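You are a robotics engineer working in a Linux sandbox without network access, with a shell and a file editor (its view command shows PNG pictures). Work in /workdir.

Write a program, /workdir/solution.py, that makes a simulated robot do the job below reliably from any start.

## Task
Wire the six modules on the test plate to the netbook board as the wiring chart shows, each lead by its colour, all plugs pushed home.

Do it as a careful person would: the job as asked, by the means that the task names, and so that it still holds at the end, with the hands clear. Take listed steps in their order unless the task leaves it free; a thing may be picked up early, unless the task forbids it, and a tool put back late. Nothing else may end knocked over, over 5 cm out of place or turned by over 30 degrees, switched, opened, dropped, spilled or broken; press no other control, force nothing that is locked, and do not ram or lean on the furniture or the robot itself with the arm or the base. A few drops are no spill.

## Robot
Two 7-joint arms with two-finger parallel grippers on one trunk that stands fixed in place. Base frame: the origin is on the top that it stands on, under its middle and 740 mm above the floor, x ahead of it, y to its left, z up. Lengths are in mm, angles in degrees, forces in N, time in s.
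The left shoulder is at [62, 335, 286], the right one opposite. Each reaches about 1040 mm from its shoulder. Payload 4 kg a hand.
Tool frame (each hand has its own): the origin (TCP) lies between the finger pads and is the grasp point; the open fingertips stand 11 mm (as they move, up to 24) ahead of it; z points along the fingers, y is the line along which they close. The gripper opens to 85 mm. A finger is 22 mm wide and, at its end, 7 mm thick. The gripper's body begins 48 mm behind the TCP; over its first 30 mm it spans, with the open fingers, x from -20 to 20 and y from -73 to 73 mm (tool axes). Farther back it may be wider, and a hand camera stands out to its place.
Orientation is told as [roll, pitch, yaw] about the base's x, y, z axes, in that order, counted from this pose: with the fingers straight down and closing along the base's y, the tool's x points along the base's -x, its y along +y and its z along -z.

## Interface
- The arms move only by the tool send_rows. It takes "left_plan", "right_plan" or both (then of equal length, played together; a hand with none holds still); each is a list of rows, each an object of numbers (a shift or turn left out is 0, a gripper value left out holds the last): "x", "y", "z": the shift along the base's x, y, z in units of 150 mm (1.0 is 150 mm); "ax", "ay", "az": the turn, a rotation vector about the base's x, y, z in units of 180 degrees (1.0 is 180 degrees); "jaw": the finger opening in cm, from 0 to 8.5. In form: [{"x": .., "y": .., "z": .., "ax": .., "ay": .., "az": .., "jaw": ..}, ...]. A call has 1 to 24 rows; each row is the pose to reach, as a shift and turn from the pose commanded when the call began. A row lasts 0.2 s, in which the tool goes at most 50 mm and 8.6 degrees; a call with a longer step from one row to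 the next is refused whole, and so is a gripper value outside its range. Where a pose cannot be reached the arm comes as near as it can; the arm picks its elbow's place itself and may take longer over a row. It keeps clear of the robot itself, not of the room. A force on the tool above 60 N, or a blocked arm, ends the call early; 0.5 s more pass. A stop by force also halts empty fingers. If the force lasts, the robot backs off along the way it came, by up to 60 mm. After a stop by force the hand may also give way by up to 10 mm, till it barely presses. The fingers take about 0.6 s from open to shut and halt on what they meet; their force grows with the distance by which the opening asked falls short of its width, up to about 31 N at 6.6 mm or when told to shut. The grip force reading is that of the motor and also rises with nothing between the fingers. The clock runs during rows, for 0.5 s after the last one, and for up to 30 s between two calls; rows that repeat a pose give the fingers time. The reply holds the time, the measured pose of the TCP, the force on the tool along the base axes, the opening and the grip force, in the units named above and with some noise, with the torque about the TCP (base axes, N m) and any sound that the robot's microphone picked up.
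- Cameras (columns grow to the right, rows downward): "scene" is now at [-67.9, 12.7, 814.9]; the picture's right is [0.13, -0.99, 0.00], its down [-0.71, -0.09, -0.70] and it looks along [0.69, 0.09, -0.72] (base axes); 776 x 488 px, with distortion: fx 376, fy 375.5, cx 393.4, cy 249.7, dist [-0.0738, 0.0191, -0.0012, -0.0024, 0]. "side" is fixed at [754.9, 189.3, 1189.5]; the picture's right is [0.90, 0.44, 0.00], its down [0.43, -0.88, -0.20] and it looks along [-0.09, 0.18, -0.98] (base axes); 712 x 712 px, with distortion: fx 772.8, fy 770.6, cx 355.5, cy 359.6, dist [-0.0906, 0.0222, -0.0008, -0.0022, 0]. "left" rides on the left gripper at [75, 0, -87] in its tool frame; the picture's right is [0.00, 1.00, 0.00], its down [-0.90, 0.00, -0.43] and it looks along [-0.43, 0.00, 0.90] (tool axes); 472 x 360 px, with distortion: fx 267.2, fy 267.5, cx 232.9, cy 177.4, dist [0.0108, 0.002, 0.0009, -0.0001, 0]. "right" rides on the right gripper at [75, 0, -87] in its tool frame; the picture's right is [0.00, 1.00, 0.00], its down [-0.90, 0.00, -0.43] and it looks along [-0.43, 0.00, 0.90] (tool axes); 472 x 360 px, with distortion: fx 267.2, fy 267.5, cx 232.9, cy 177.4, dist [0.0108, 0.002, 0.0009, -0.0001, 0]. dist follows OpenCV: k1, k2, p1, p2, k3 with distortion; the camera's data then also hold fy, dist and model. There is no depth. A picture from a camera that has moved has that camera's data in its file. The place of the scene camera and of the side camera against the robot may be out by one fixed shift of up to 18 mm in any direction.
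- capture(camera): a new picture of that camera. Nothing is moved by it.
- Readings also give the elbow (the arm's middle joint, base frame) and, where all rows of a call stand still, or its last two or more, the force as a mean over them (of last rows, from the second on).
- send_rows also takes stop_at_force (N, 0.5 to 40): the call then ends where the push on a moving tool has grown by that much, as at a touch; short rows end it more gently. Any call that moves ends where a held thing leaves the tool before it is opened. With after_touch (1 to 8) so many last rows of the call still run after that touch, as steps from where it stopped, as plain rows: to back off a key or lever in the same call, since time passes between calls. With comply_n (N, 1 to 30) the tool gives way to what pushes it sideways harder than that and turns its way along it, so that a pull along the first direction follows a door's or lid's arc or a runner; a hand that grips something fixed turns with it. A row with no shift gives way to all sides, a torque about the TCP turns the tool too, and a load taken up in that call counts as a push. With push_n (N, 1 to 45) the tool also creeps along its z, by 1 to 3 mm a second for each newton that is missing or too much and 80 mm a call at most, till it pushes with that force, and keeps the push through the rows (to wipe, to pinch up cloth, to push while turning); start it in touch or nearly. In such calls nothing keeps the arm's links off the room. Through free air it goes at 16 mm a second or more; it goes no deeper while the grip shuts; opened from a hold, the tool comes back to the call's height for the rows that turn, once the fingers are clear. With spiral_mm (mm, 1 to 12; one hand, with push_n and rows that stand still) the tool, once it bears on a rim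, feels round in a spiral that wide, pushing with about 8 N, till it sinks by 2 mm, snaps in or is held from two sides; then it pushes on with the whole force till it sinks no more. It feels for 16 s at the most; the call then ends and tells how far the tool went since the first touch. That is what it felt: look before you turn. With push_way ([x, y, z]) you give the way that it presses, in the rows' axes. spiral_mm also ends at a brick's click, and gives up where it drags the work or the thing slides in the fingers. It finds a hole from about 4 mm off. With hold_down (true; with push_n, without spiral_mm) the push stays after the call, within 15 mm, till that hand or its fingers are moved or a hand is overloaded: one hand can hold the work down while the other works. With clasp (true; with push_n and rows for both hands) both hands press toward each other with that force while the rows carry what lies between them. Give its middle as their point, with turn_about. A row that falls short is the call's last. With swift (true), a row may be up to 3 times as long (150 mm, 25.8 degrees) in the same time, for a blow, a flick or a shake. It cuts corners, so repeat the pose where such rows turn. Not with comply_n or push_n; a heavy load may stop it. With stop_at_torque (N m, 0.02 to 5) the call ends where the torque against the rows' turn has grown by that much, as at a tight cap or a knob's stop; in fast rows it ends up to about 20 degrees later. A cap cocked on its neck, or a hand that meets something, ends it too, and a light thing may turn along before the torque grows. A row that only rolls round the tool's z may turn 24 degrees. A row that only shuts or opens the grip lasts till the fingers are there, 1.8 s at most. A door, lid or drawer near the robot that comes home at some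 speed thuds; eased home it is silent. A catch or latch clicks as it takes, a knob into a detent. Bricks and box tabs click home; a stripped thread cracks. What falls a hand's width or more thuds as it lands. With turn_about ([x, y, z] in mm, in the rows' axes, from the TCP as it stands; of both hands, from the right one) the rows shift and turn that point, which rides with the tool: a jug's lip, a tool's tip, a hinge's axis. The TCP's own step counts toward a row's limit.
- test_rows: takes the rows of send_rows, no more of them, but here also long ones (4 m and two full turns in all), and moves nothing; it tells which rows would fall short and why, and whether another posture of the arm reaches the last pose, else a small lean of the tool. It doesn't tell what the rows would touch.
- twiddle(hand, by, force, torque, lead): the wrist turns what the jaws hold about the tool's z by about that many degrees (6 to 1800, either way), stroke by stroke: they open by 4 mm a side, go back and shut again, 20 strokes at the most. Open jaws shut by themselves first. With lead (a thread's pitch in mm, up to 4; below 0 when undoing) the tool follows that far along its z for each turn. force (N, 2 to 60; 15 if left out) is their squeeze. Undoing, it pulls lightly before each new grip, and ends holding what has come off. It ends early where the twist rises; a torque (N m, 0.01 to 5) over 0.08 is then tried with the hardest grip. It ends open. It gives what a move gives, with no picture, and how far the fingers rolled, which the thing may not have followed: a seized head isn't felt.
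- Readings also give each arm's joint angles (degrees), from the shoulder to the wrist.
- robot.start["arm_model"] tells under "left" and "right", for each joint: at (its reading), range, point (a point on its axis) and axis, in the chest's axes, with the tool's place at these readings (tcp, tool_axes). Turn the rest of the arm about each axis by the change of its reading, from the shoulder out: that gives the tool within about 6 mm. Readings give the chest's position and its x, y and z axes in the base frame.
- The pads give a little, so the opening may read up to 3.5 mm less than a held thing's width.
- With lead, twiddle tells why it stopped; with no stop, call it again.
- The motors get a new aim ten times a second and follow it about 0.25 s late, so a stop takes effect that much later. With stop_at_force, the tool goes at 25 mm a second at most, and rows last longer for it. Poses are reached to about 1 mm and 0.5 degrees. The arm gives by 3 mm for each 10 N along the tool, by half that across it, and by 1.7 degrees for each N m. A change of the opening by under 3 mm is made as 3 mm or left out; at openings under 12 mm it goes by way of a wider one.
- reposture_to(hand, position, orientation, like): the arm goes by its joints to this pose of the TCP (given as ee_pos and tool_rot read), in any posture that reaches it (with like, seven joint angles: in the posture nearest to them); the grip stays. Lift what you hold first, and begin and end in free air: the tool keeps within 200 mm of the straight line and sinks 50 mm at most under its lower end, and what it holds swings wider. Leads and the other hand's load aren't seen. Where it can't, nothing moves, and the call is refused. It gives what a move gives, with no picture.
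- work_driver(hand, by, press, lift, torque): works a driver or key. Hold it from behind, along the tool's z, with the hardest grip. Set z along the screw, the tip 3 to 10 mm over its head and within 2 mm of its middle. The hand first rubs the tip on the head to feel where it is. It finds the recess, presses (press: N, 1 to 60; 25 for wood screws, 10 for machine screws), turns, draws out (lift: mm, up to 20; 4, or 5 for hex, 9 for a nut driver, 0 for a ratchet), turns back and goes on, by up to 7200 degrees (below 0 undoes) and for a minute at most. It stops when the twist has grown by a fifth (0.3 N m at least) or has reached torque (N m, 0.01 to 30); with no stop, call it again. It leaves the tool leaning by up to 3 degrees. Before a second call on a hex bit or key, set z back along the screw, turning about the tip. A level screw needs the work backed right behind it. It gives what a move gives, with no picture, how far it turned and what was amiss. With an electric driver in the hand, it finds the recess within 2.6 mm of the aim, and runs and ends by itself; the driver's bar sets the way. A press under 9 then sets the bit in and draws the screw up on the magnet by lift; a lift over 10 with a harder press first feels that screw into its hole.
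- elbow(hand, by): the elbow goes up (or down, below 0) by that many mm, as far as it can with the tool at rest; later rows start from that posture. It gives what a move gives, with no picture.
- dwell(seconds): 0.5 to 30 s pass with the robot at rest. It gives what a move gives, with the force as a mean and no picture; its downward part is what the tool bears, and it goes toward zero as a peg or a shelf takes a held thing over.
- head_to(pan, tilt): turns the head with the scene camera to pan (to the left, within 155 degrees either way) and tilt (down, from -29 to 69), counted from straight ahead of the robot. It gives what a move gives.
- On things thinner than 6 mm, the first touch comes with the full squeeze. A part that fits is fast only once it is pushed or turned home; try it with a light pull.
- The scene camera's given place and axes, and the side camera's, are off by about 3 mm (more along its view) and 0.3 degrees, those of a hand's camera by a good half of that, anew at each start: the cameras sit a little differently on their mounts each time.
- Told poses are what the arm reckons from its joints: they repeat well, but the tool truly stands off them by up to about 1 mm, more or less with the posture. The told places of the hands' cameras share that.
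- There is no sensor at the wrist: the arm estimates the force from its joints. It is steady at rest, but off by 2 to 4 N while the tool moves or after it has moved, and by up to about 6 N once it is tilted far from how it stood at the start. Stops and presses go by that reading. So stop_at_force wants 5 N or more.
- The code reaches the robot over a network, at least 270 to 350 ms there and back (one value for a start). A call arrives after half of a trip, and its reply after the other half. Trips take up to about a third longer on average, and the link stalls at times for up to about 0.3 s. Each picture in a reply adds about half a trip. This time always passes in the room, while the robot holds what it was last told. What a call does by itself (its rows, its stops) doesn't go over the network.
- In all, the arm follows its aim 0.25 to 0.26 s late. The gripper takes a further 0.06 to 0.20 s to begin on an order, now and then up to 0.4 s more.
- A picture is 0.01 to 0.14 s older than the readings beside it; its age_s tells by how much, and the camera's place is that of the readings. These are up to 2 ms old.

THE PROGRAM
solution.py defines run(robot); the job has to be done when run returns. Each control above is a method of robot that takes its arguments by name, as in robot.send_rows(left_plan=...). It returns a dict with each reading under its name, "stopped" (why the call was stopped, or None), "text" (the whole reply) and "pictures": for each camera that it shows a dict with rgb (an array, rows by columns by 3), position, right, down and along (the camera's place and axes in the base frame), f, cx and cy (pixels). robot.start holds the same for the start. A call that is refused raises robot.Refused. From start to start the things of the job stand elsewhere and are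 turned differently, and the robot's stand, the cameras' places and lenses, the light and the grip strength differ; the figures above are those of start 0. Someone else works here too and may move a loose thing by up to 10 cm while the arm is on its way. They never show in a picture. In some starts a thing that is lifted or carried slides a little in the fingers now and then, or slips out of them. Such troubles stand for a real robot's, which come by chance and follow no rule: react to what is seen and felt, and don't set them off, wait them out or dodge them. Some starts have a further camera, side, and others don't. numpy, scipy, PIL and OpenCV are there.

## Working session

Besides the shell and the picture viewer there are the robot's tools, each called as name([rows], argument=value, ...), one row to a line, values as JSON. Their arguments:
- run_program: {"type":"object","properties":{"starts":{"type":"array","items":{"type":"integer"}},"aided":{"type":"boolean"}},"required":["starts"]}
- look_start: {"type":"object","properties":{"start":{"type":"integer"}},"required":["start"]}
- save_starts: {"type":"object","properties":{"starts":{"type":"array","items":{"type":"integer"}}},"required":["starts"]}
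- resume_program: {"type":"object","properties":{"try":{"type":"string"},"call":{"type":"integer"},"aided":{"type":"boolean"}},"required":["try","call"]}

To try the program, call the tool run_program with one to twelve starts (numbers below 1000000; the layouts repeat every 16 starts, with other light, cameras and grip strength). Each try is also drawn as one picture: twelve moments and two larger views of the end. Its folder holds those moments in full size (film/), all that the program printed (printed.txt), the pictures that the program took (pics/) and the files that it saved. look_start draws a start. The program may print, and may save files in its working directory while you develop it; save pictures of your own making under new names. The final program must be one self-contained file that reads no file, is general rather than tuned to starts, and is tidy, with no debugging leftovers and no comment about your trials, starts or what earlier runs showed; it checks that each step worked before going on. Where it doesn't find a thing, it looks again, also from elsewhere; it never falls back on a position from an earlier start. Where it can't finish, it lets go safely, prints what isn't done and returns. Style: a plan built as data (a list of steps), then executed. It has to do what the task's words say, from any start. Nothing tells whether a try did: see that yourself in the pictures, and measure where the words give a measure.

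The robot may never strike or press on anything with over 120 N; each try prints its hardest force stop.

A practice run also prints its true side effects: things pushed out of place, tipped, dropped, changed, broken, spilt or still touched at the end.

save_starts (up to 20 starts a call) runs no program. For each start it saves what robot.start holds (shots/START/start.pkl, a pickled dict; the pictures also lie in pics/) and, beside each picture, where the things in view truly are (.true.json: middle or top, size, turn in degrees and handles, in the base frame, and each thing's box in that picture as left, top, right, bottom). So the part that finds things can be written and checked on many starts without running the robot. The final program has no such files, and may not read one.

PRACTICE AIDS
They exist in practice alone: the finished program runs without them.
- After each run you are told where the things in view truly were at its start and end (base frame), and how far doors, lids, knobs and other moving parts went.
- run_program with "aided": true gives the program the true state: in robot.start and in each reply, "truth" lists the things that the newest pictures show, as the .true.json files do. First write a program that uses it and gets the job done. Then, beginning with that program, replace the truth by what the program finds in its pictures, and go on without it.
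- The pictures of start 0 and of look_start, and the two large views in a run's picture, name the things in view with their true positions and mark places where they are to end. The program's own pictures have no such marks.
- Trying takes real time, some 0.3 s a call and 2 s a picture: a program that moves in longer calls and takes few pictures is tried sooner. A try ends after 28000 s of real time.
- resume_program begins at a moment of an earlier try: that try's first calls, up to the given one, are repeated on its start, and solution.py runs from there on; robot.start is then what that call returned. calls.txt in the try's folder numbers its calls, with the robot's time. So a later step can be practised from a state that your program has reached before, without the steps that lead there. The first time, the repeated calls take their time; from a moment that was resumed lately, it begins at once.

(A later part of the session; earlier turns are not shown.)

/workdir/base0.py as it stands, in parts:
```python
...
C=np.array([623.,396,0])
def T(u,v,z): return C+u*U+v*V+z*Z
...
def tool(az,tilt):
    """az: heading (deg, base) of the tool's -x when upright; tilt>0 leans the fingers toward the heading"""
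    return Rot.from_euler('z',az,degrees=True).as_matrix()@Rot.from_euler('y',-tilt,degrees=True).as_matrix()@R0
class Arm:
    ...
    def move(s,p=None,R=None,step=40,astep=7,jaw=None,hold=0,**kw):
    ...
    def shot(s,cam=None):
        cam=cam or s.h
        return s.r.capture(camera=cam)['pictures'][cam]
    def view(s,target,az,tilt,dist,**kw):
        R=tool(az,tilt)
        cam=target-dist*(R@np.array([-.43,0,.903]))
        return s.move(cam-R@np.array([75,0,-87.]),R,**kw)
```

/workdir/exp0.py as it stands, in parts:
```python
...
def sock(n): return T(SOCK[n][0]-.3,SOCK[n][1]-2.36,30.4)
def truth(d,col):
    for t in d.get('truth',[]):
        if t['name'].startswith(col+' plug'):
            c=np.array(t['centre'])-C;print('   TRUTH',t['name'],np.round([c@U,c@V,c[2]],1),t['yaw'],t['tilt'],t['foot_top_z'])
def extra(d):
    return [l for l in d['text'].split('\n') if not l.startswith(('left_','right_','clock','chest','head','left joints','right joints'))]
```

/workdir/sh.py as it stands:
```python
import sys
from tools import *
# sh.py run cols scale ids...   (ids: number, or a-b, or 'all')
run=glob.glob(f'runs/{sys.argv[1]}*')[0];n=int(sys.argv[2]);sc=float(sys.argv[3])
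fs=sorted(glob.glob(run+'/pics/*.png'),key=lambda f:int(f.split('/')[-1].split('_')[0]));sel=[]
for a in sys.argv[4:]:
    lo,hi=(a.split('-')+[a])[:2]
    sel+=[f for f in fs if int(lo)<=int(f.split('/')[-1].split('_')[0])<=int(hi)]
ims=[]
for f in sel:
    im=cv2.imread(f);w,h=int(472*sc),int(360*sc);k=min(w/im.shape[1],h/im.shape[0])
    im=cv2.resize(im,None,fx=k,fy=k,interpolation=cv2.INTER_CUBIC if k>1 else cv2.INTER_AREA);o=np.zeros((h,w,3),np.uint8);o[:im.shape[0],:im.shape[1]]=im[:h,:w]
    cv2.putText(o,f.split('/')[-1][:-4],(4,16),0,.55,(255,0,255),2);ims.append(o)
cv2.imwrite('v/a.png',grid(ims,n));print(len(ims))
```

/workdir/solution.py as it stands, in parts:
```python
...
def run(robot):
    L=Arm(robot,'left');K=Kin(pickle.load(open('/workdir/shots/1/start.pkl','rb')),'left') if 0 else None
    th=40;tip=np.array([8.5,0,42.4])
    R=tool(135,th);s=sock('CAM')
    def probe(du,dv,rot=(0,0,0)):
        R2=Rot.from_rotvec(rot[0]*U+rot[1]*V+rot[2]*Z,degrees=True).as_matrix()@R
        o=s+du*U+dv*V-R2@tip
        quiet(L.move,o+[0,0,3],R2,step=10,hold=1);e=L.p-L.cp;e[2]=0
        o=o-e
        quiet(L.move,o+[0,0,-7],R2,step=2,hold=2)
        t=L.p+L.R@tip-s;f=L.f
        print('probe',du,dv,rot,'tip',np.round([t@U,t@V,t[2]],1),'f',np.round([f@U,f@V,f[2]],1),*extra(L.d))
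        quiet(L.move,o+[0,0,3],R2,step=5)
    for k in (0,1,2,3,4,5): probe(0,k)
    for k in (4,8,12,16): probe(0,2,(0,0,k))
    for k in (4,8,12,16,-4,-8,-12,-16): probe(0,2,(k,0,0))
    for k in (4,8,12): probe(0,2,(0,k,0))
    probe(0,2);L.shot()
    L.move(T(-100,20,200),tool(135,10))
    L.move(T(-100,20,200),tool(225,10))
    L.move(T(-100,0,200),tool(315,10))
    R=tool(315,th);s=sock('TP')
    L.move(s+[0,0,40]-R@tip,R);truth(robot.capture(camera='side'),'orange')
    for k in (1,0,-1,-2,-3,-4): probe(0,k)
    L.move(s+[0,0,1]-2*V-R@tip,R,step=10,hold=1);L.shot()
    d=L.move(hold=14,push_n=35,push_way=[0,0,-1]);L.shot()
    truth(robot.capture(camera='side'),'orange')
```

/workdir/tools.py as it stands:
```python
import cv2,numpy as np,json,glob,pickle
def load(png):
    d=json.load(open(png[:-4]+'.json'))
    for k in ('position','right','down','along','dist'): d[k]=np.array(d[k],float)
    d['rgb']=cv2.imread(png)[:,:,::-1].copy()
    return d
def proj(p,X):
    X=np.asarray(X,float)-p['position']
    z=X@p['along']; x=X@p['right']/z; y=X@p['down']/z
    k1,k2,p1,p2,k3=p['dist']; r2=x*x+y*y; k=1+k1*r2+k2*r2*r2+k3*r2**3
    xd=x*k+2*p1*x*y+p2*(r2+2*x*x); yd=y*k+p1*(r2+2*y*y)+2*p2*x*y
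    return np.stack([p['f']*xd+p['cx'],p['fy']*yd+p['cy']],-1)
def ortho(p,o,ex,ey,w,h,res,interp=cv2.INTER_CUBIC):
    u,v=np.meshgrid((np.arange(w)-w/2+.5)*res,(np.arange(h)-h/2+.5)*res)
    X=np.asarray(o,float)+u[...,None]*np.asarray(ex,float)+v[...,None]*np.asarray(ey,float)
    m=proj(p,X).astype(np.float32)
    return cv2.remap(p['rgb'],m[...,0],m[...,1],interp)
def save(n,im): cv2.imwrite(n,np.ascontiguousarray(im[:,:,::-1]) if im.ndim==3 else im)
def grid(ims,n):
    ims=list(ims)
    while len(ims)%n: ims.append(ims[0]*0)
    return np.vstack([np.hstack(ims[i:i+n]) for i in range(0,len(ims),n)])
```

View /workdir/v/a.png

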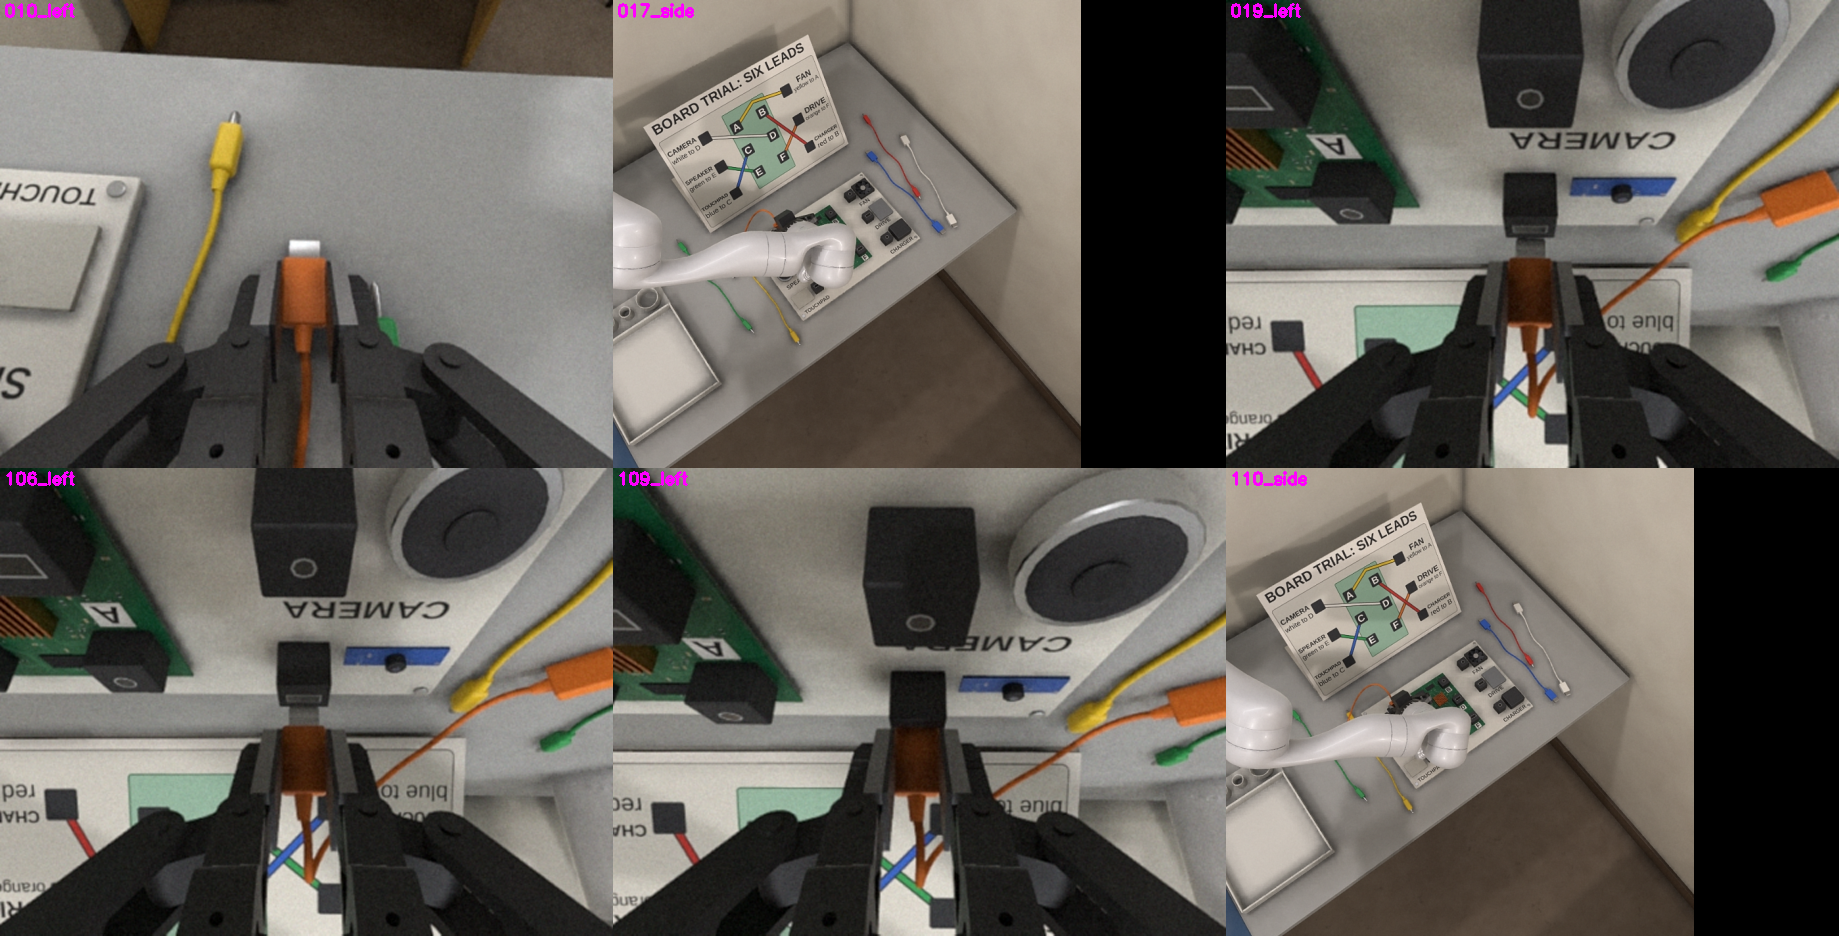

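```bash
cd /workdir; sed -i 's/tip=np.array(\[8.5,0,42.4\])/tip=np.array([9.07,0,41.77])/; s/;K=Kin(pickle.*$//' solution.py
```

```text
(no output)
```

resume_program(try="runs/006_start1", call=14, aided=true)

```text
start 1: the program ran to its end; ended at 191 s after 95 calls; force stops 0; side effects: orange test lead a is still touched; picture: runs/007_start1/film.png
truly, at the start (base frame, mm): white lead middle [830.0, 602.0, 2.0]; white plug middle [899.0, 490.0, 5.0], turned 32.0 degrees; white plug middle [760.0, 714.0, 5.0], turned 32.0 degrees; green lead middle [368.0, 246.0, 2.0]; green plug middle [470.0, 159.0, 6.0], turned 50.0 degrees; green plug middle [265.0, 332.0, 6.0], turned 50.0 degrees; blue lead middle [774.0, 559.0, 2.0]; blue plug middle [868.0, 467.0, 5.0], turned 46.0 degrees; blue plug middle [680.0, 650.0, 5.0], turned 46.0 degrees; yellow lead middle [489.0, 249.0, 2.0]; yellow plug middle [578.0, 152.0, 6.0], turned 43.0 degrees; yellow plug middle [399.0, 346.0, 6.0], turned 43.0 degrees; orange lead middle [406.0, 256.0, 2.0]; orange plug middle [505.0, 169.0, 5.0], turned 49.0 degrees; orange plug middle [306.0, 342.0, 5.0], turned 49.0 degrees; red lead middle [730.0, 660.0, 2.0]
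truly, at the end (base frame, mm): white lead middle [830.0, 602.0, 2.0]; white plug middle [899.0, 490.0, 5.0], turned 32.0 degrees; white plug middle [760.0, 714.0, 5.0], turned 32.0 degrees; green lead middle [367.0, 247.0, 2.0]; green plug middle [470.0, 161.0, 6.0], turned 51.0 degrees; green plug middle [265.0, 333.0, 6.0], turned 50.0 degrees; blue lead middle [774.0, 559.0, 2.0]; blue plug middle [868.0, 467.0, 5.0], turned 46.0 degrees; blue plug middle [680.0, 650.0, 5.0], turned 46.0 degrees; yellow lead middle [492.0, 252.0, 2.0]; yellow plug middle [577.0, 152.0, 6.0], turned 42.0 degrees; yellow plug middle [400.0, 346.0, 6.0], turned 48.0 degrees; orange lead middle [600.0, 237.0, 41.0]; orange plug middle [606.0, 272.0, 38.0], turned -135.0 degrees; orange plug middle [502.0, 253.0, 9.0], turned -109.0 degrees; red lead middle [730.0, 660.0, 2.0]
probe 0 0 (0, 0, 0) tip [ 0.4  0.  -4. ] f [-2.8  1.2  5.6]
probe 0 1 (0, 0, 0) tip [ 0.2  0.5 -4.1] f [-1.9 -1.1  7.1]
probe 0 2 (0, 0, 0) tip [ 0.2  1.8 -4.3] f [-3.5  0.9  6.8]
probe 0 3 (0, 0, 0) tip [-0.   2.9 -4. ] f [-3.   1.   7.1]
probe 0 4 (0, 0, 0) tip [ 0.5  3.1 -3.9] f [-2.5 -1.3  7. ]
probe 0 5 (0, 0, 0) tip [ 0.1  5.1 -3.7] f [-2.9 -2.2  7. ]
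probe 0 2 (0, 0, 4) tip [ 0.4  1.5 -1.4] f [-3.7  1.3 11.1]
probe 0 2 (0, 0, 8) tip [ 0.4  2.2 -1.5] f [-2.8  2.5 11.4]
probe 0 2 (0, 0, 12) tip [-0.1  2.4 -1.3] f [-4.1  0.8 11. ]
probe 0 2 (0, 0, 16) tip [ 0.4  2.3 -1.3] f [-3.6  0.1 11.9]
probe 0 2 (4, 0, 0) tip [ 0.4  1.4 -1. ] f [-4.2 -0.6 13.2]
probe 0 2 (8, 0, 0) tip [-0.2  2.  -0.7] f [-3.2  0.1 13.7]
probe 0 2 (12, 0, 0) tip [ 0.3  1.9 -0.2] f [-4.1  0.6 14. ]
probe 0 2 (16, 0, 0) tip [0.2 2.  0.3] f [-4.2  0.6 15.5]
probe 0 2 (-4, 0, 0) tip [ 0.1  2.5 -2. ] f [-3.2  1.9 12.4]
probe 0 2 (-8, 0, 0) tip [ 0.9  2.1 -2.2] f [-3.3  0.5 12.1]
probe 0 2 (-12, 0, 0) tip [ 0.2  3.6 -4.1] f [-2.5  1.9  6.4]
probe 0 2 (-16, 0, 0) tip [-0.2  2.4 -4.2] f [-2.1  1.4  6.7]
probe 0 2 (0, 4, 0) tip [ 0.1  2.3 -3.9] f [-4.9 -0.1  7.6]
probe 0 2 (0, 8, 0) tip [-0.2  2.2 -4.6] f [-3.7 -1.2  7.7]
probe 0 2 (0, 12, 0) tip [-0.4  2.1 -4. ] f [-4.4  0.6  7.3]
probe 0 2 (0, 0, 0) tip [-0.   2.2 -4.4] f [-3.   0.3  6.7]
t=146.6 left z=199.9 err [-0.4  0.2 -0.1] 0.4 f=[ 0.4  1.2 -0.4] gap=16.7 
t=150.0 left z=200.0 err [ 0.5 -0.4  0. ] 0.2 f=[ 0.1  0.6 -0.7] gap=17.1 
t=153.4 left z=199.6 err [ 0.4  0.3 -0.4] 0.1 f=[-1.   1.5 -1.3] gap=17.1 
t=155.2 left z=108.1 err [ 0.5 -0.2 -0.1] 0.1 f=[ 1.2  0.6 -0.5] gap=17.1 
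   TRUTH orange plug [-99.7 -72.8  87. ] -136.0 11 [69.0, 105.0]
   TRUTH orange plug [-186.7  -15.6    9. ] -109.0 90 [0.0, 17.0]
probe 0 1 (0, 0, 0) tip [ 0.3  1.  -1.3] f [-2.3  3.  10.9]
probe 0 0 (0, 0, 0) tip [ 0.   0.  -1.3] f [-3.6  3.5 11.5]
probe 0 -1 (0, 0, 0) tip [ 0.9 -1.1 -1.2] f [-2.7  4.1 11.1]
probe 0 -2 (0, 0, 0) tip [ 0.2 -2.7 -1.4] f [-1.9  2.3  8. ]
probe 0 -3 (0, 0, 0) tip [ 0.2 -4.2 -3.7] f [-2.1  0.8  5.2]
probe 0 -4 (0, 0, 0) tip [ 0.3 -3.7 -3.9] f [-1.4  1.8  6.8]
t=186.1 left z=68.9 err [ 0.   0.4 -0.3] 0.1 f=[0.8 0.7 0. ] gap=16.7 
t=190.3 left z=57.3 err [  0.3   0.3 -11.9] 2.0 f=[-12.4   1.6  34.6] gap=17.1 
   TRUTH orange plug [-99.7 -75.7  39. ] -135.0 5 [21.0, 57.0]
   TRUTH orange plug [-186.7  -15.6    9. ] -109.0 90 [0.0, 17.0]
```

```bash
cd /workdir; cut -c1-150 runs/007_start1/printed.txt
```

```text
probe 0 0 (0, 0, 0) tip [ 0.4  0.  -4. ] f [-2.8  1.2  5.6]
probe 0 1 (0, 0, 0) tip [ 0.2  0.5 -4.1] f [-1.9 -1.1  7.1]
probe 0 2 (0, 0, 0) tip [ 0.2  1.8 -4.3] f [-3.5  0.9  6.8]
probe 0 3 (0, 0, 0) tip [-0.   2.9 -4. ] f [-3.   1.   7.1]
probe 0 4 (0, 0, 0) tip [ 0.5  3.1 -3.9] f [-2.5 -1.3  7. ]
probe 0 5 (0, 0, 0) tip [ 0.1  5.1 -3.7] f [-2.9 -2.2  7. ]
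probe 0 2 (0, 0, 4) tip [ 0.4  1.5 -1.4] f [-3.7  1.3 11.1]
probe 0 2 (0, 0, 8) tip [ 0.4  2.2 -1.5] f [-2.8  2.5 11.4]
probe 0 2 (0, 0, 12) tip [-0.1  2.4 -1.3] f [-4.1  0.8 11. ]
probe 0 2 (0, 0, 16) tip [ 0.4  2.3 -1.3] f [-3.6  0.1 11.9]
probe 0 2 (4, 0, 0) tip [ 0.4  1.4 -1. ] f [-4.2 -0.6 13.2]
probe 0 2 (8, 0, 0) tip [-0.2  2.  -0.7] f [-3.2  0.1 13.7]
probe 0 2 (12, 0, 0) tip [ 0.3  1.9 -0.2] f [-4.1  0.6 14. ]
probe 0 2 (16, 0, 0) tip [0.2 2.  0.3] f [-4.2  0.6 15.5]
probe 0 2 (-4, 0, 0) tip [ 0.1  2.5 -2. ] f [-3.2  1.9 12.4]
probe 0 2 (-8, 0, 0) tip [ 0.9  2.1 -2.2] f [-3.3  0.5 12.1]
probe 0 2 (-12, 0, 0) tip [ 0.2  3.6 -4.1] f [-2.5  1.9  6.4]
probe 0 2 (-16, 0, 0) tip [-0.2  2.4 -4.2] f [-2.1  1.4  6.7]
probe 0 2 (0, 4, 0) tip [ 0.1  2.3 -3.9] f [-4.9 -0.1  7.6]
probe 0 2 (0, 8, 0) tip [-0.2  2.2 -4.6] f [-3.7 -1.2  7.7]
probe 0 2 (0, 12, 0) tip [-0.4  2.1 -4. ] f [-4.4  0.6  7.3]
probe 0 2 (0, 0, 0) tip [-0.   2.2 -4.4] f [-3.   0.3  6.7]
t=146.6 left z=199.9 err [-0.4  0.2 -0.1] 0.4 f=[ 0.4  1.2 -0.4] gap=16.7 
t=150.0 left z=200.0 err [ 0.5 -0.4  0. ] 0.2 f=[ 0.1  0.6 -0.7] gap=17.1 
t=153.4 left z=199.6 err [ 0.4  0.3 -0.4] 0.1 f=[-1.   1.5 -1.3] gap=17.1 
t=155.2 left z=108.1 err [ 0.5 -0.2 -0.1] 0.1 f=[ 1.2  0.6 -0.5] gap=17.1 
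   TRUTH orange plug [-99.7 -72.8  87. ] -136.0 11 [69.0, 105.0]
   TRUTH orange plug [-186.7  -15.6    9. ] -109.0 90 [0.0, 17.0]
probe 0 1 (0, 0, 0) tip [ 0.3  1.  -1.3] f [-2.3  3.  10.9]
probe 0 0 (0, 0, 0) tip [ 0.   0.  -1.3] f [-3.6  3.5 11.5]
probe 0 -1 (0, 0, 0) tip [ 0.9 -1.1 -1.2] f [-2.7  4.1 11.1]
probe 0 -2 (0, 0, 0) tip [ 0.2 -2.7 -1.4] f [-1.9  2.3  8. ]
probe 0 -3 (0, 0, 0) tip [ 0.2 -4.2 -3.7] f [-2.1  0.8  5.2]
probe 0 -4 (0, 0, 0) tip [ 0.3 -3.7 -3.9] f [-1.4  1.8  6.8]
t=186.1 left z=68.9 err [ 0.   0.4 -0.3] 0.1 f=[0.8 0.7 0. ] gap=16.7 
t=190.3 left z=57.3 err [  0.3   0.3 -11.9] 2.0 f=[-12.4   1.6  34.6] gap=17.1 
   TRUTH orange plug [-99.7 -75.7  39. ] -135.0 5 [21.0, 57.0]
   TRUTH orange plug [-186.7  -15.6    9. ] -109.0 90 [0.0, 17.0]
```

```bash
cd /workdir; tail -5 runs/007_start1/calls.txt; cat base0.py kin0.py exp0.py > solution.py; cat >> solution.py <<'E'
def run(robot):
    L=Arm(robot,'left')
    th=30;R=tool(315,th);s=sock('TP')
    L.cp,L.cR=L.p-[0,0,12],tool(315,40)
    L.move(L.p,hold=1);L.move(jaw=30,hold=3);L.shot();truth(robot.capture(camera='side'),'orange')
    L.move(s+[0,0,18]-R@np.array([0,0,13.]),R,hold=2)
    L.move(jaw=0,hold=4);L.shot()
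    p=L.cp.copy()
    for z in range(2,24,2):
        L.move(p-[0,0,z],hold=2)
        if L.f[2]>42: break
    truth(robot.capture(camera='side'),'orange')
    for z in range(0,9,1): L.move(p+[0,0,z],hold=2)
    truth(robot.capture(camera='side'),'orange')
E
```

```text
105 186.1 s send_rows
106 186.4 s capture
107 190.3 s send_rows
108 190.6 s capture
109 191.0 s capture
```

resume_program(try="runs/007_start1", call=107, aided=true)

```text
start 1: the program ran to its end; ended at 229 s after 29 calls; force stops 0; side effects: none; picture: runs/008_start1/film.png
truly, at the start (base frame, mm): white lead middle [830.0, 602.0, 2.0]; white plug middle [899.0, 490.0, 5.0], turned 32.0 degrees; white plug middle [760.0, 714.0, 5.0], turned 32.0 degrees; green lead middle [368.0, 246.0, 2.0]; green plug middle [470.0, 159.0, 6.0], turned 50.0 degrees; green plug middle [265.0, 332.0, 6.0], turned 50.0 degrees; blue lead middle [774.0, 559.0, 2.0]; blue plug middle [868.0, 467.0, 5.0], turned 46.0 degrees; blue plug middle [680.0, 650.0, 5.0], turned 46.0 degrees; yellow lead middle [489.0, 249.0, 2.0]; yellow plug middle [578.0, 152.0, 6.0], turned 43.0 degrees; yellow plug middle [399.0, 346.0, 6.0], turned 43.0 degrees; orange lead middle [406.0, 256.0, 2.0]; orange plug middle [505.0, 169.0, 5.0], turned 49.0 degrees; orange plug middle [306.0, 342.0, 5.0], turned 49.0 degrees; red lead middle [730.0, 660.0, 2.0]
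truly, at the end (base frame, mm): white lead middle [830.0, 602.0, 2.0]; white plug middle [899.0, 490.0, 5.0], turned 32.0 degrees; white plug middle [760.0, 714.0, 5.0], turned 32.0 degrees; green lead middle [367.0, 247.0, 2.0]; green plug middle [470.0, 161.0, 6.0], turned 51.0 degrees; green plug middle [265.0, 333.0, 6.0], turned 50.0 degrees; blue lead middle [774.0, 559.0, 2.0]; blue plug middle [868.0, 467.0, 5.0], turned 46.0 degrees; blue plug middle [680.0, 650.0, 5.0], turned 46.0 degrees; yellow lead middle [492.0, 252.0, 2.0]; yellow plug middle [577.0, 152.0, 6.0], turned 42.0 degrees; yellow plug middle [400.0, 346.0, 6.0], turned 49.0 degrees; orange lead middle [618.0, 243.0, 15.0]; orange plug middle [641.0, 299.0, 17.0], turned -93.0 degrees; orange plug middle [499.0, 256.0, 9.0], turned -110.0 degrees; red lead middle [730.0, 660.0, 2.0]
t=191.7 left z=62.9 err [0.  0.  0.1] 1.5 f=[ 3.2 -4.3 14. ] gap=16.7 
t=193.9 left z=62.8 err [0.1 0.1 0. ] 1.4 f=[-0.1  0.9 -0.4] gap=30.1 
   TRUTH orange plug [-55.9 -81.3  17. ] -93.0 90 [8.0, 25.0]
   TRUTH orange plug [-186.7  -11.3    9. ] -110.0 87 [0.0, 18.0]
t=196.4 left z=49.6 err [ -4.    4.  -10.1] 0.4 f=[ 0.5  0.8 -1. ] gap=30.1 
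t=198.6 left z=49.4 err [ -3.8   3.8 -10.3] 0.3 f=[ 1.1  0.4 -0.5] gap=22.0 
t=200.4 left z=49.4 err [-3.8  3.9 -8.3] 0.3 f=[-0.9 -0.3  2.2] gap=22.0 
t=201.8 left z=49.3 err [-3.9  3.9 -6.4] 0.1 f=[-2.   0.4  7.2] gap=22.0 
t=203.1 left z=49.3 err [-3.9  3.9 -4.4] 0.2 f=[-3.6 -0.5  7.9] gap=22.0 
t=204.5 left z=49.3 err [-3.9  3.9 -2.4] 0.3 f=[-3.6  0.8 12.4] gap=22.0 
t=205.9 left z=49.2 err [-3.9  4.  -0.5] 0.4 f=[-5.6  0.3 16.1] gap=22.0 
t=207.3 left z=49.1 err [-3.9  4.   1.4] 0.4 f=[-7.7 -0.3 18.8] gap=22.0 
t=208.7 left z=49.1 err [-3.9  4.   3.4] 0.5 f=[-9.2 -0.1 22.3] gap=22.0 
t=210.1 left z=49.2 err [-3.9  4.   5.5] 0.7 f=[-10.5   0.   25.9] gap=22.0 
t=211.5 left z=49.1 err [-3.9  4.1  7.4] 0.7 f=[-10.9   0.7  30.5] gap=22.0 
t=212.8 left z=49.0 err [-3.9  4.1  9.3] 0.8 f=[-12.3   0.7  34.2] gap=22.0 
t=214.2 left z=49.0 err [-3.9  4.1 11.3] 1.0 f=[-14.3   0.4  36.9] gap=22.0 
   TRUTH orange plug [-55.9 -81.3  17. ] -93.0 90 [8.0, 25.0]
   TRUTH orange plug [-186.7  -11.3    9. ] -110.0 87 [0.0, 18.0]
t=216.2 left z=49.0 err [ -3.7   3.8 -10.7] 0.3 f=[ 1.3  1.7 -0.8] gap=22.0 
t=218.4 left z=49.1 err [ -3.7   3.7 -11.6] 0.3 f=[ 0.8  1.6 -6.2] gap=22.0 
t=219.8 left z=49.1 err [ -3.7   3.7 -12.6] 0.4 f=[ 0.7  3.  -8.9] gap=22.0 
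t=221.2 left z=49.2 err [ -3.6   3.7 -13.5] 0.5 f=[  0.5   2.7 -10.9] gap=22.0 
t=222.5 left z=49.2 err [ -3.7   3.7 -14.5] 0.5 f=[  0.5   2.4 -13.8] gap=22.0 
t=223.9 left z=49.3 err [ -3.7   3.7 -15.4] 0.5 f=[  1.7   2.6 -14.8] gap=22.0 
t=225.3 left z=49.3 err [ -3.6   3.6 -16.4] 0.6 f=[  1.4   1.8 -17.8] gap=22.0 
t=226.7 left z=49.4 err [ -3.7   3.7 -17.3] 0.6 f=[  2.7   3.  -16.8] gap=22.0 
t=228.1 left z=49.5 err [ -3.7   3.7 -18.2] 0.6 f=[  1.9   1.9 -19.6] gap=22.0 
   TRUTH orange plug [-55.9 -81.3  17. ] -93.0 90 [8.0, 25.0]
   TRUTH orange plug [-186.7  -11.3    9. ] -110.0 87 [0.0, 18.0]
```

```bash
cd /workdir; cat base0.py kin0.py exp0.py > solution.py; cat >> solution.py <<'E'
def run(robot):
    L=Arm(robot,'left')
    th=40;tip=np.array([9.07,0,41.77])
    L.move(T(-100,20,200),tool(135,10))
    L.move(T(-100,20,200),tool(225,10))
    L.move(T(-100,0,200),tool(315,10))
    R=tool(315,th);s=sock('TP')
    L.move(s+[0,0,40]-R@tip,R,hold=2);truth(robot.capture(camera='side'),'orange')
    o=s-R@tip
    L.move(o+[0,0,3],R,step=10,hold=2);e=L.p-L.cp;e[2]=0;o=o-e;L.shot()
    for z in range(0,-30,-2):
        L.move(o+[0,0,z],hold=2)
        if L.f[2]>38 or extra(L.d): break
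    L.shot();truth(robot.capture(camera='side'),'orange')
    p=L.p.copy()
    for z in range(0,14,2): L.move(p+[0,0,z],hold=2)
    truth(robot.capture(camera='side'),'orange')
E
```

```text
(no output)
```

resume_program(try="runs/006_start1", call=12, aided=true)

```text
start 1: the program ran to its end; ended at 73 s after 26 calls; force stops 0; side effects: orange test lead a is still touched; picture: runs/009_start1/film.png
truly, at the start (base frame, mm): white lead middle [830.0, 602.0, 2.0]; white plug middle [899.0, 490.0, 5.0], turned 32.0 degrees; white plug middle [760.0, 714.0, 5.0], turned 32.0 degrees; green lead middle [368.0, 246.0, 2.0]; green plug middle [470.0, 159.0, 6.0], turned 50.0 degrees; green plug middle [265.0, 332.0, 6.0], turned 50.0 degrees; blue lead middle [774.0, 559.0, 2.0]; blue plug middle [868.0, 467.0, 5.0], turned 46.0 degrees; blue plug middle [680.0, 650.0, 5.0], turned 46.0 degrees; yellow lead middle [489.0, 249.0, 2.0]; yellow plug middle [578.0, 152.0, 6.0], turned 43.0 degrees; yellow plug middle [399.0, 346.0, 6.0], turned 43.0 degrees; orange lead middle [406.0, 256.0, 2.0]; orange plug middle [505.0, 169.0, 5.0], turned 49.0 degrees; orange plug middle [306.0, 342.0, 5.0], turned 49.0 degrees; red lead middle [730.0, 660.0, 2.0]
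truly, at the end (base frame, mm): white lead middle [830.0, 602.0, 2.0]; white plug middle [899.0, 490.0, 5.0], turned 32.0 degrees; white plug middle [760.0, 714.0, 5.0], turned 32.0 degrees; green lead middle [367.0, 247.0, 2.0]; green plug middle [470.0, 161.0, 6.0], turned 51.0 degrees; green plug middle [265.0, 333.0, 6.0], turned 50.0 degrees; blue lead middle [774.0, 559.0, 2.0]; blue plug middle [868.0, 467.0, 5.0], turned 46.0 degrees; blue plug middle [680.0, 650.0, 5.0], turned 46.0 degrees; yellow lead middle [493.0, 253.0, 2.0]; yellow plug middle [578.0, 152.0, 6.0], turned 37.0 degrees; yellow plug middle [400.0, 346.0, 6.0], turned 48.0 degrees; orange lead middle [618.0, 224.0, 54.0]; orange plug middle [605.0, 273.0, 50.0], turned -135.0 degrees; orange plug middle [532.0, 197.0, 10.0], turned -164.0 degrees; red lead middle [730.0, 660.0, 2.0]
t=37.6 left z=200.8 err [ 0.3 -0.7  0.8] 0.2 f=[-0.5  0.5 -1. ] gap=17.1 
t=41.0 left z=200.4 err [ 0.3 -0.8  0.4] 0.3 f=[-0.2  0.7 -1.1] gap=17.1 
t=44.4 left z=200.0 err [ 0.6 -0.1  0. ] 0.1 f=[-0.1  1.  -0.2] gap=17.1 
t=46.5 left z=108.5 err [ 0.  -0.1  0.3] 0.3 f=[ 1.2  1.1 -0.1] gap=17.1 
   TRUTH orange plug [-99.7 -74.2  88. ] -136.0 1 [71.0, 106.0]
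   TRUTH orange plug [-193.7  -75.    17. ] -176.0 33 [-3.0, 37.0]
t=49.0 left z=71.5 err [0.  0.3 0.3] 0.2 f=[ 1.1  0.9 -0.5] gap=16.7 
t=50.8 left z=68.5 err [ 0.4 -0.6  0.3] 0.3 f=[ 0.8  1.1 -0.8] gap=16.7 
t=52.2 left z=66.9 err [ 0.7 -0.9  0.7] 0.3 f=[ 1.1  0.2 -0.4] gap=16.7 
t=53.7 left z=65.5 err [ 0.7 -0.4  1.3] 0.5 f=[ 1.9 -1.3  1.7] gap=16.7 
t=55.1 left z=64.6 err [ 0.9 -0.4  2.4] 0.4 f=[ 0.4 -0.1  3.9] gap=16.7 
t=56.5 left z=63.9 err [ 0.9 -0.3  3.7] 0.5 f=[1.  0.5 5.9] gap=16.7 
t=57.8 left z=63.2 err [ 0.9 -0.3  5. ] 0.6 f=[-1.1  0.1  8.2] gap=16.7 
t=59.2 left z=62.0 err [ 0.6 -0.1  5.8] 0.7 f=[-0.3  0.5  9.5] gap=16.7 
t=60.6 left z=62.0 err [ 0.5 -0.1  7.8] 0.8 f=[-1.3  0.6 12.3] gap=16.7 
t=62.0 left z=58.2 err [ 0.8 -0.2  6. ] 0.7 f=[-0.5  0.6  9.3] gap=16.7  heard: snap
   TRUTH orange plug [-100.4  -75.    38. ] -135.0 1 [20.0, 55.0]
   TRUTH orange plug [-205.1  -76.4   10. ] -164.0 79 [-2.0, 22.0]
t=64.3 left z=58.2 err [ 0.1 -0.2  0. ] 0.3 f=[ 1.  -0.3  1. ] gap=16.7 
t=65.7 left z=58.3 err [ 0.2 -0.3 -1.9] 0.3 f=[ 1.   0.8 -5.3] gap=16.7 
t=67.0 left z=58.5 err [ 0.4 -0.5 -3.7] 0.6 f=[  0.6   2.1 -12.2] gap=16.7 
t=68.4 left z=62.2 err [ 0.4 -0.5 -2. ] 0.5 f=[-1.5  2.1 -9.2] gap=16.7 
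t=69.8 left z=67.5 err [ 1.  -0.5  1.3] 0.3 f=[ 1.6 -0.6 -1.3] gap=16.7  heard: pop
t=71.2 left z=67.6 err [ 0.7 -0.6 -0.6] 0.3 f=[ 1.4 -0.9 -1.2] gap=16.7 
t=72.6 left z=70.7 err [ 0.6 -0.1  0.5] 0.3 f=[ 0.3  0.5 -1.3] gap=16.7 
   TRUTH orange plug [-99.7 -74.2  50. ] -135.0 3 [32.0, 68.0]
   TRUTH orange plug [-205.1  -76.4   10. ] -164.0 80 [-2.0, 22.0]
```

```bash
cd /workdir
cat base0.py kin0.py exp0.py > solution.py; cat >> solution.py <<'E'
def run(robot):
    L=Arm(robot,'left');log=[]
    def shot(tag):
        d=robot.capture(camera='left');log.append((tag,d['pictures']['left'],d.get('truth'),L.d['left_ee_pos'],L.d['left_tool_rot']));return d
    L.move(T(-60,60,330),tool(-45,0))
    L.move(T(-60,60,330),tool(-135,0))
    r=robot.test_rows(left_plan=[dict(x=1.0),dict(x=3.0)]);print({k:v for k,v in r.items()})
    r=robot.test_rows(left_plan=[dict(x=-.5),dict(x=-.5,az=.1)]);print({k:v for k,v in r.items()})
    L.view(T(0,60,0),-135,-25,400,hold=1);shot('plate')
    L.view(T(0,0,0),-135,-25,280,hold=1);shot('plate')
    L.view(T(270,50,0),-135,-25,340,hold=1);d=shot('right')
    P=[t for t in d['truth'] if 'plug' in t['name'] and (np.array(t['centre'])-C)@U>150]
    for t in sorted(P,key=lambda t:-(np.array(t['centre'])-C)@V):
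        c=np.array(t['centre'])
        for dv in (45,-45):
            R=tool(-135,-35);L.move(c+[0,0,170]+dv*V-10*U-R@np.array([75,0,-87.]),R,hold=1);shot('near')
    L.view(T(0,0,0),-135,-25,340,hold=1)
    L.view(T(-280,50,0),-180,-25,340,hold=1);d=shot('left')
    L.move(T(-280,50,250),tool(-270,-10))
    P=[t for t in d['truth'] if 'plug' in t['name'] and (np.array(t['centre'])-C)@U<-150 and (np.array(t['centre'])-C)@V<50]
    for t in P:
        c=np.array(t['centre'])
        for dv in (45,-45):
            R=tool(-270,-15);L.move(c+[0,0,170]+dv*U+20*V-R@np.array([75,0,-87.]),R,hold=1);shot('near')
    pickle.dump(log,open('log.pkl','wb'))
E
```

```text
(no output)
```

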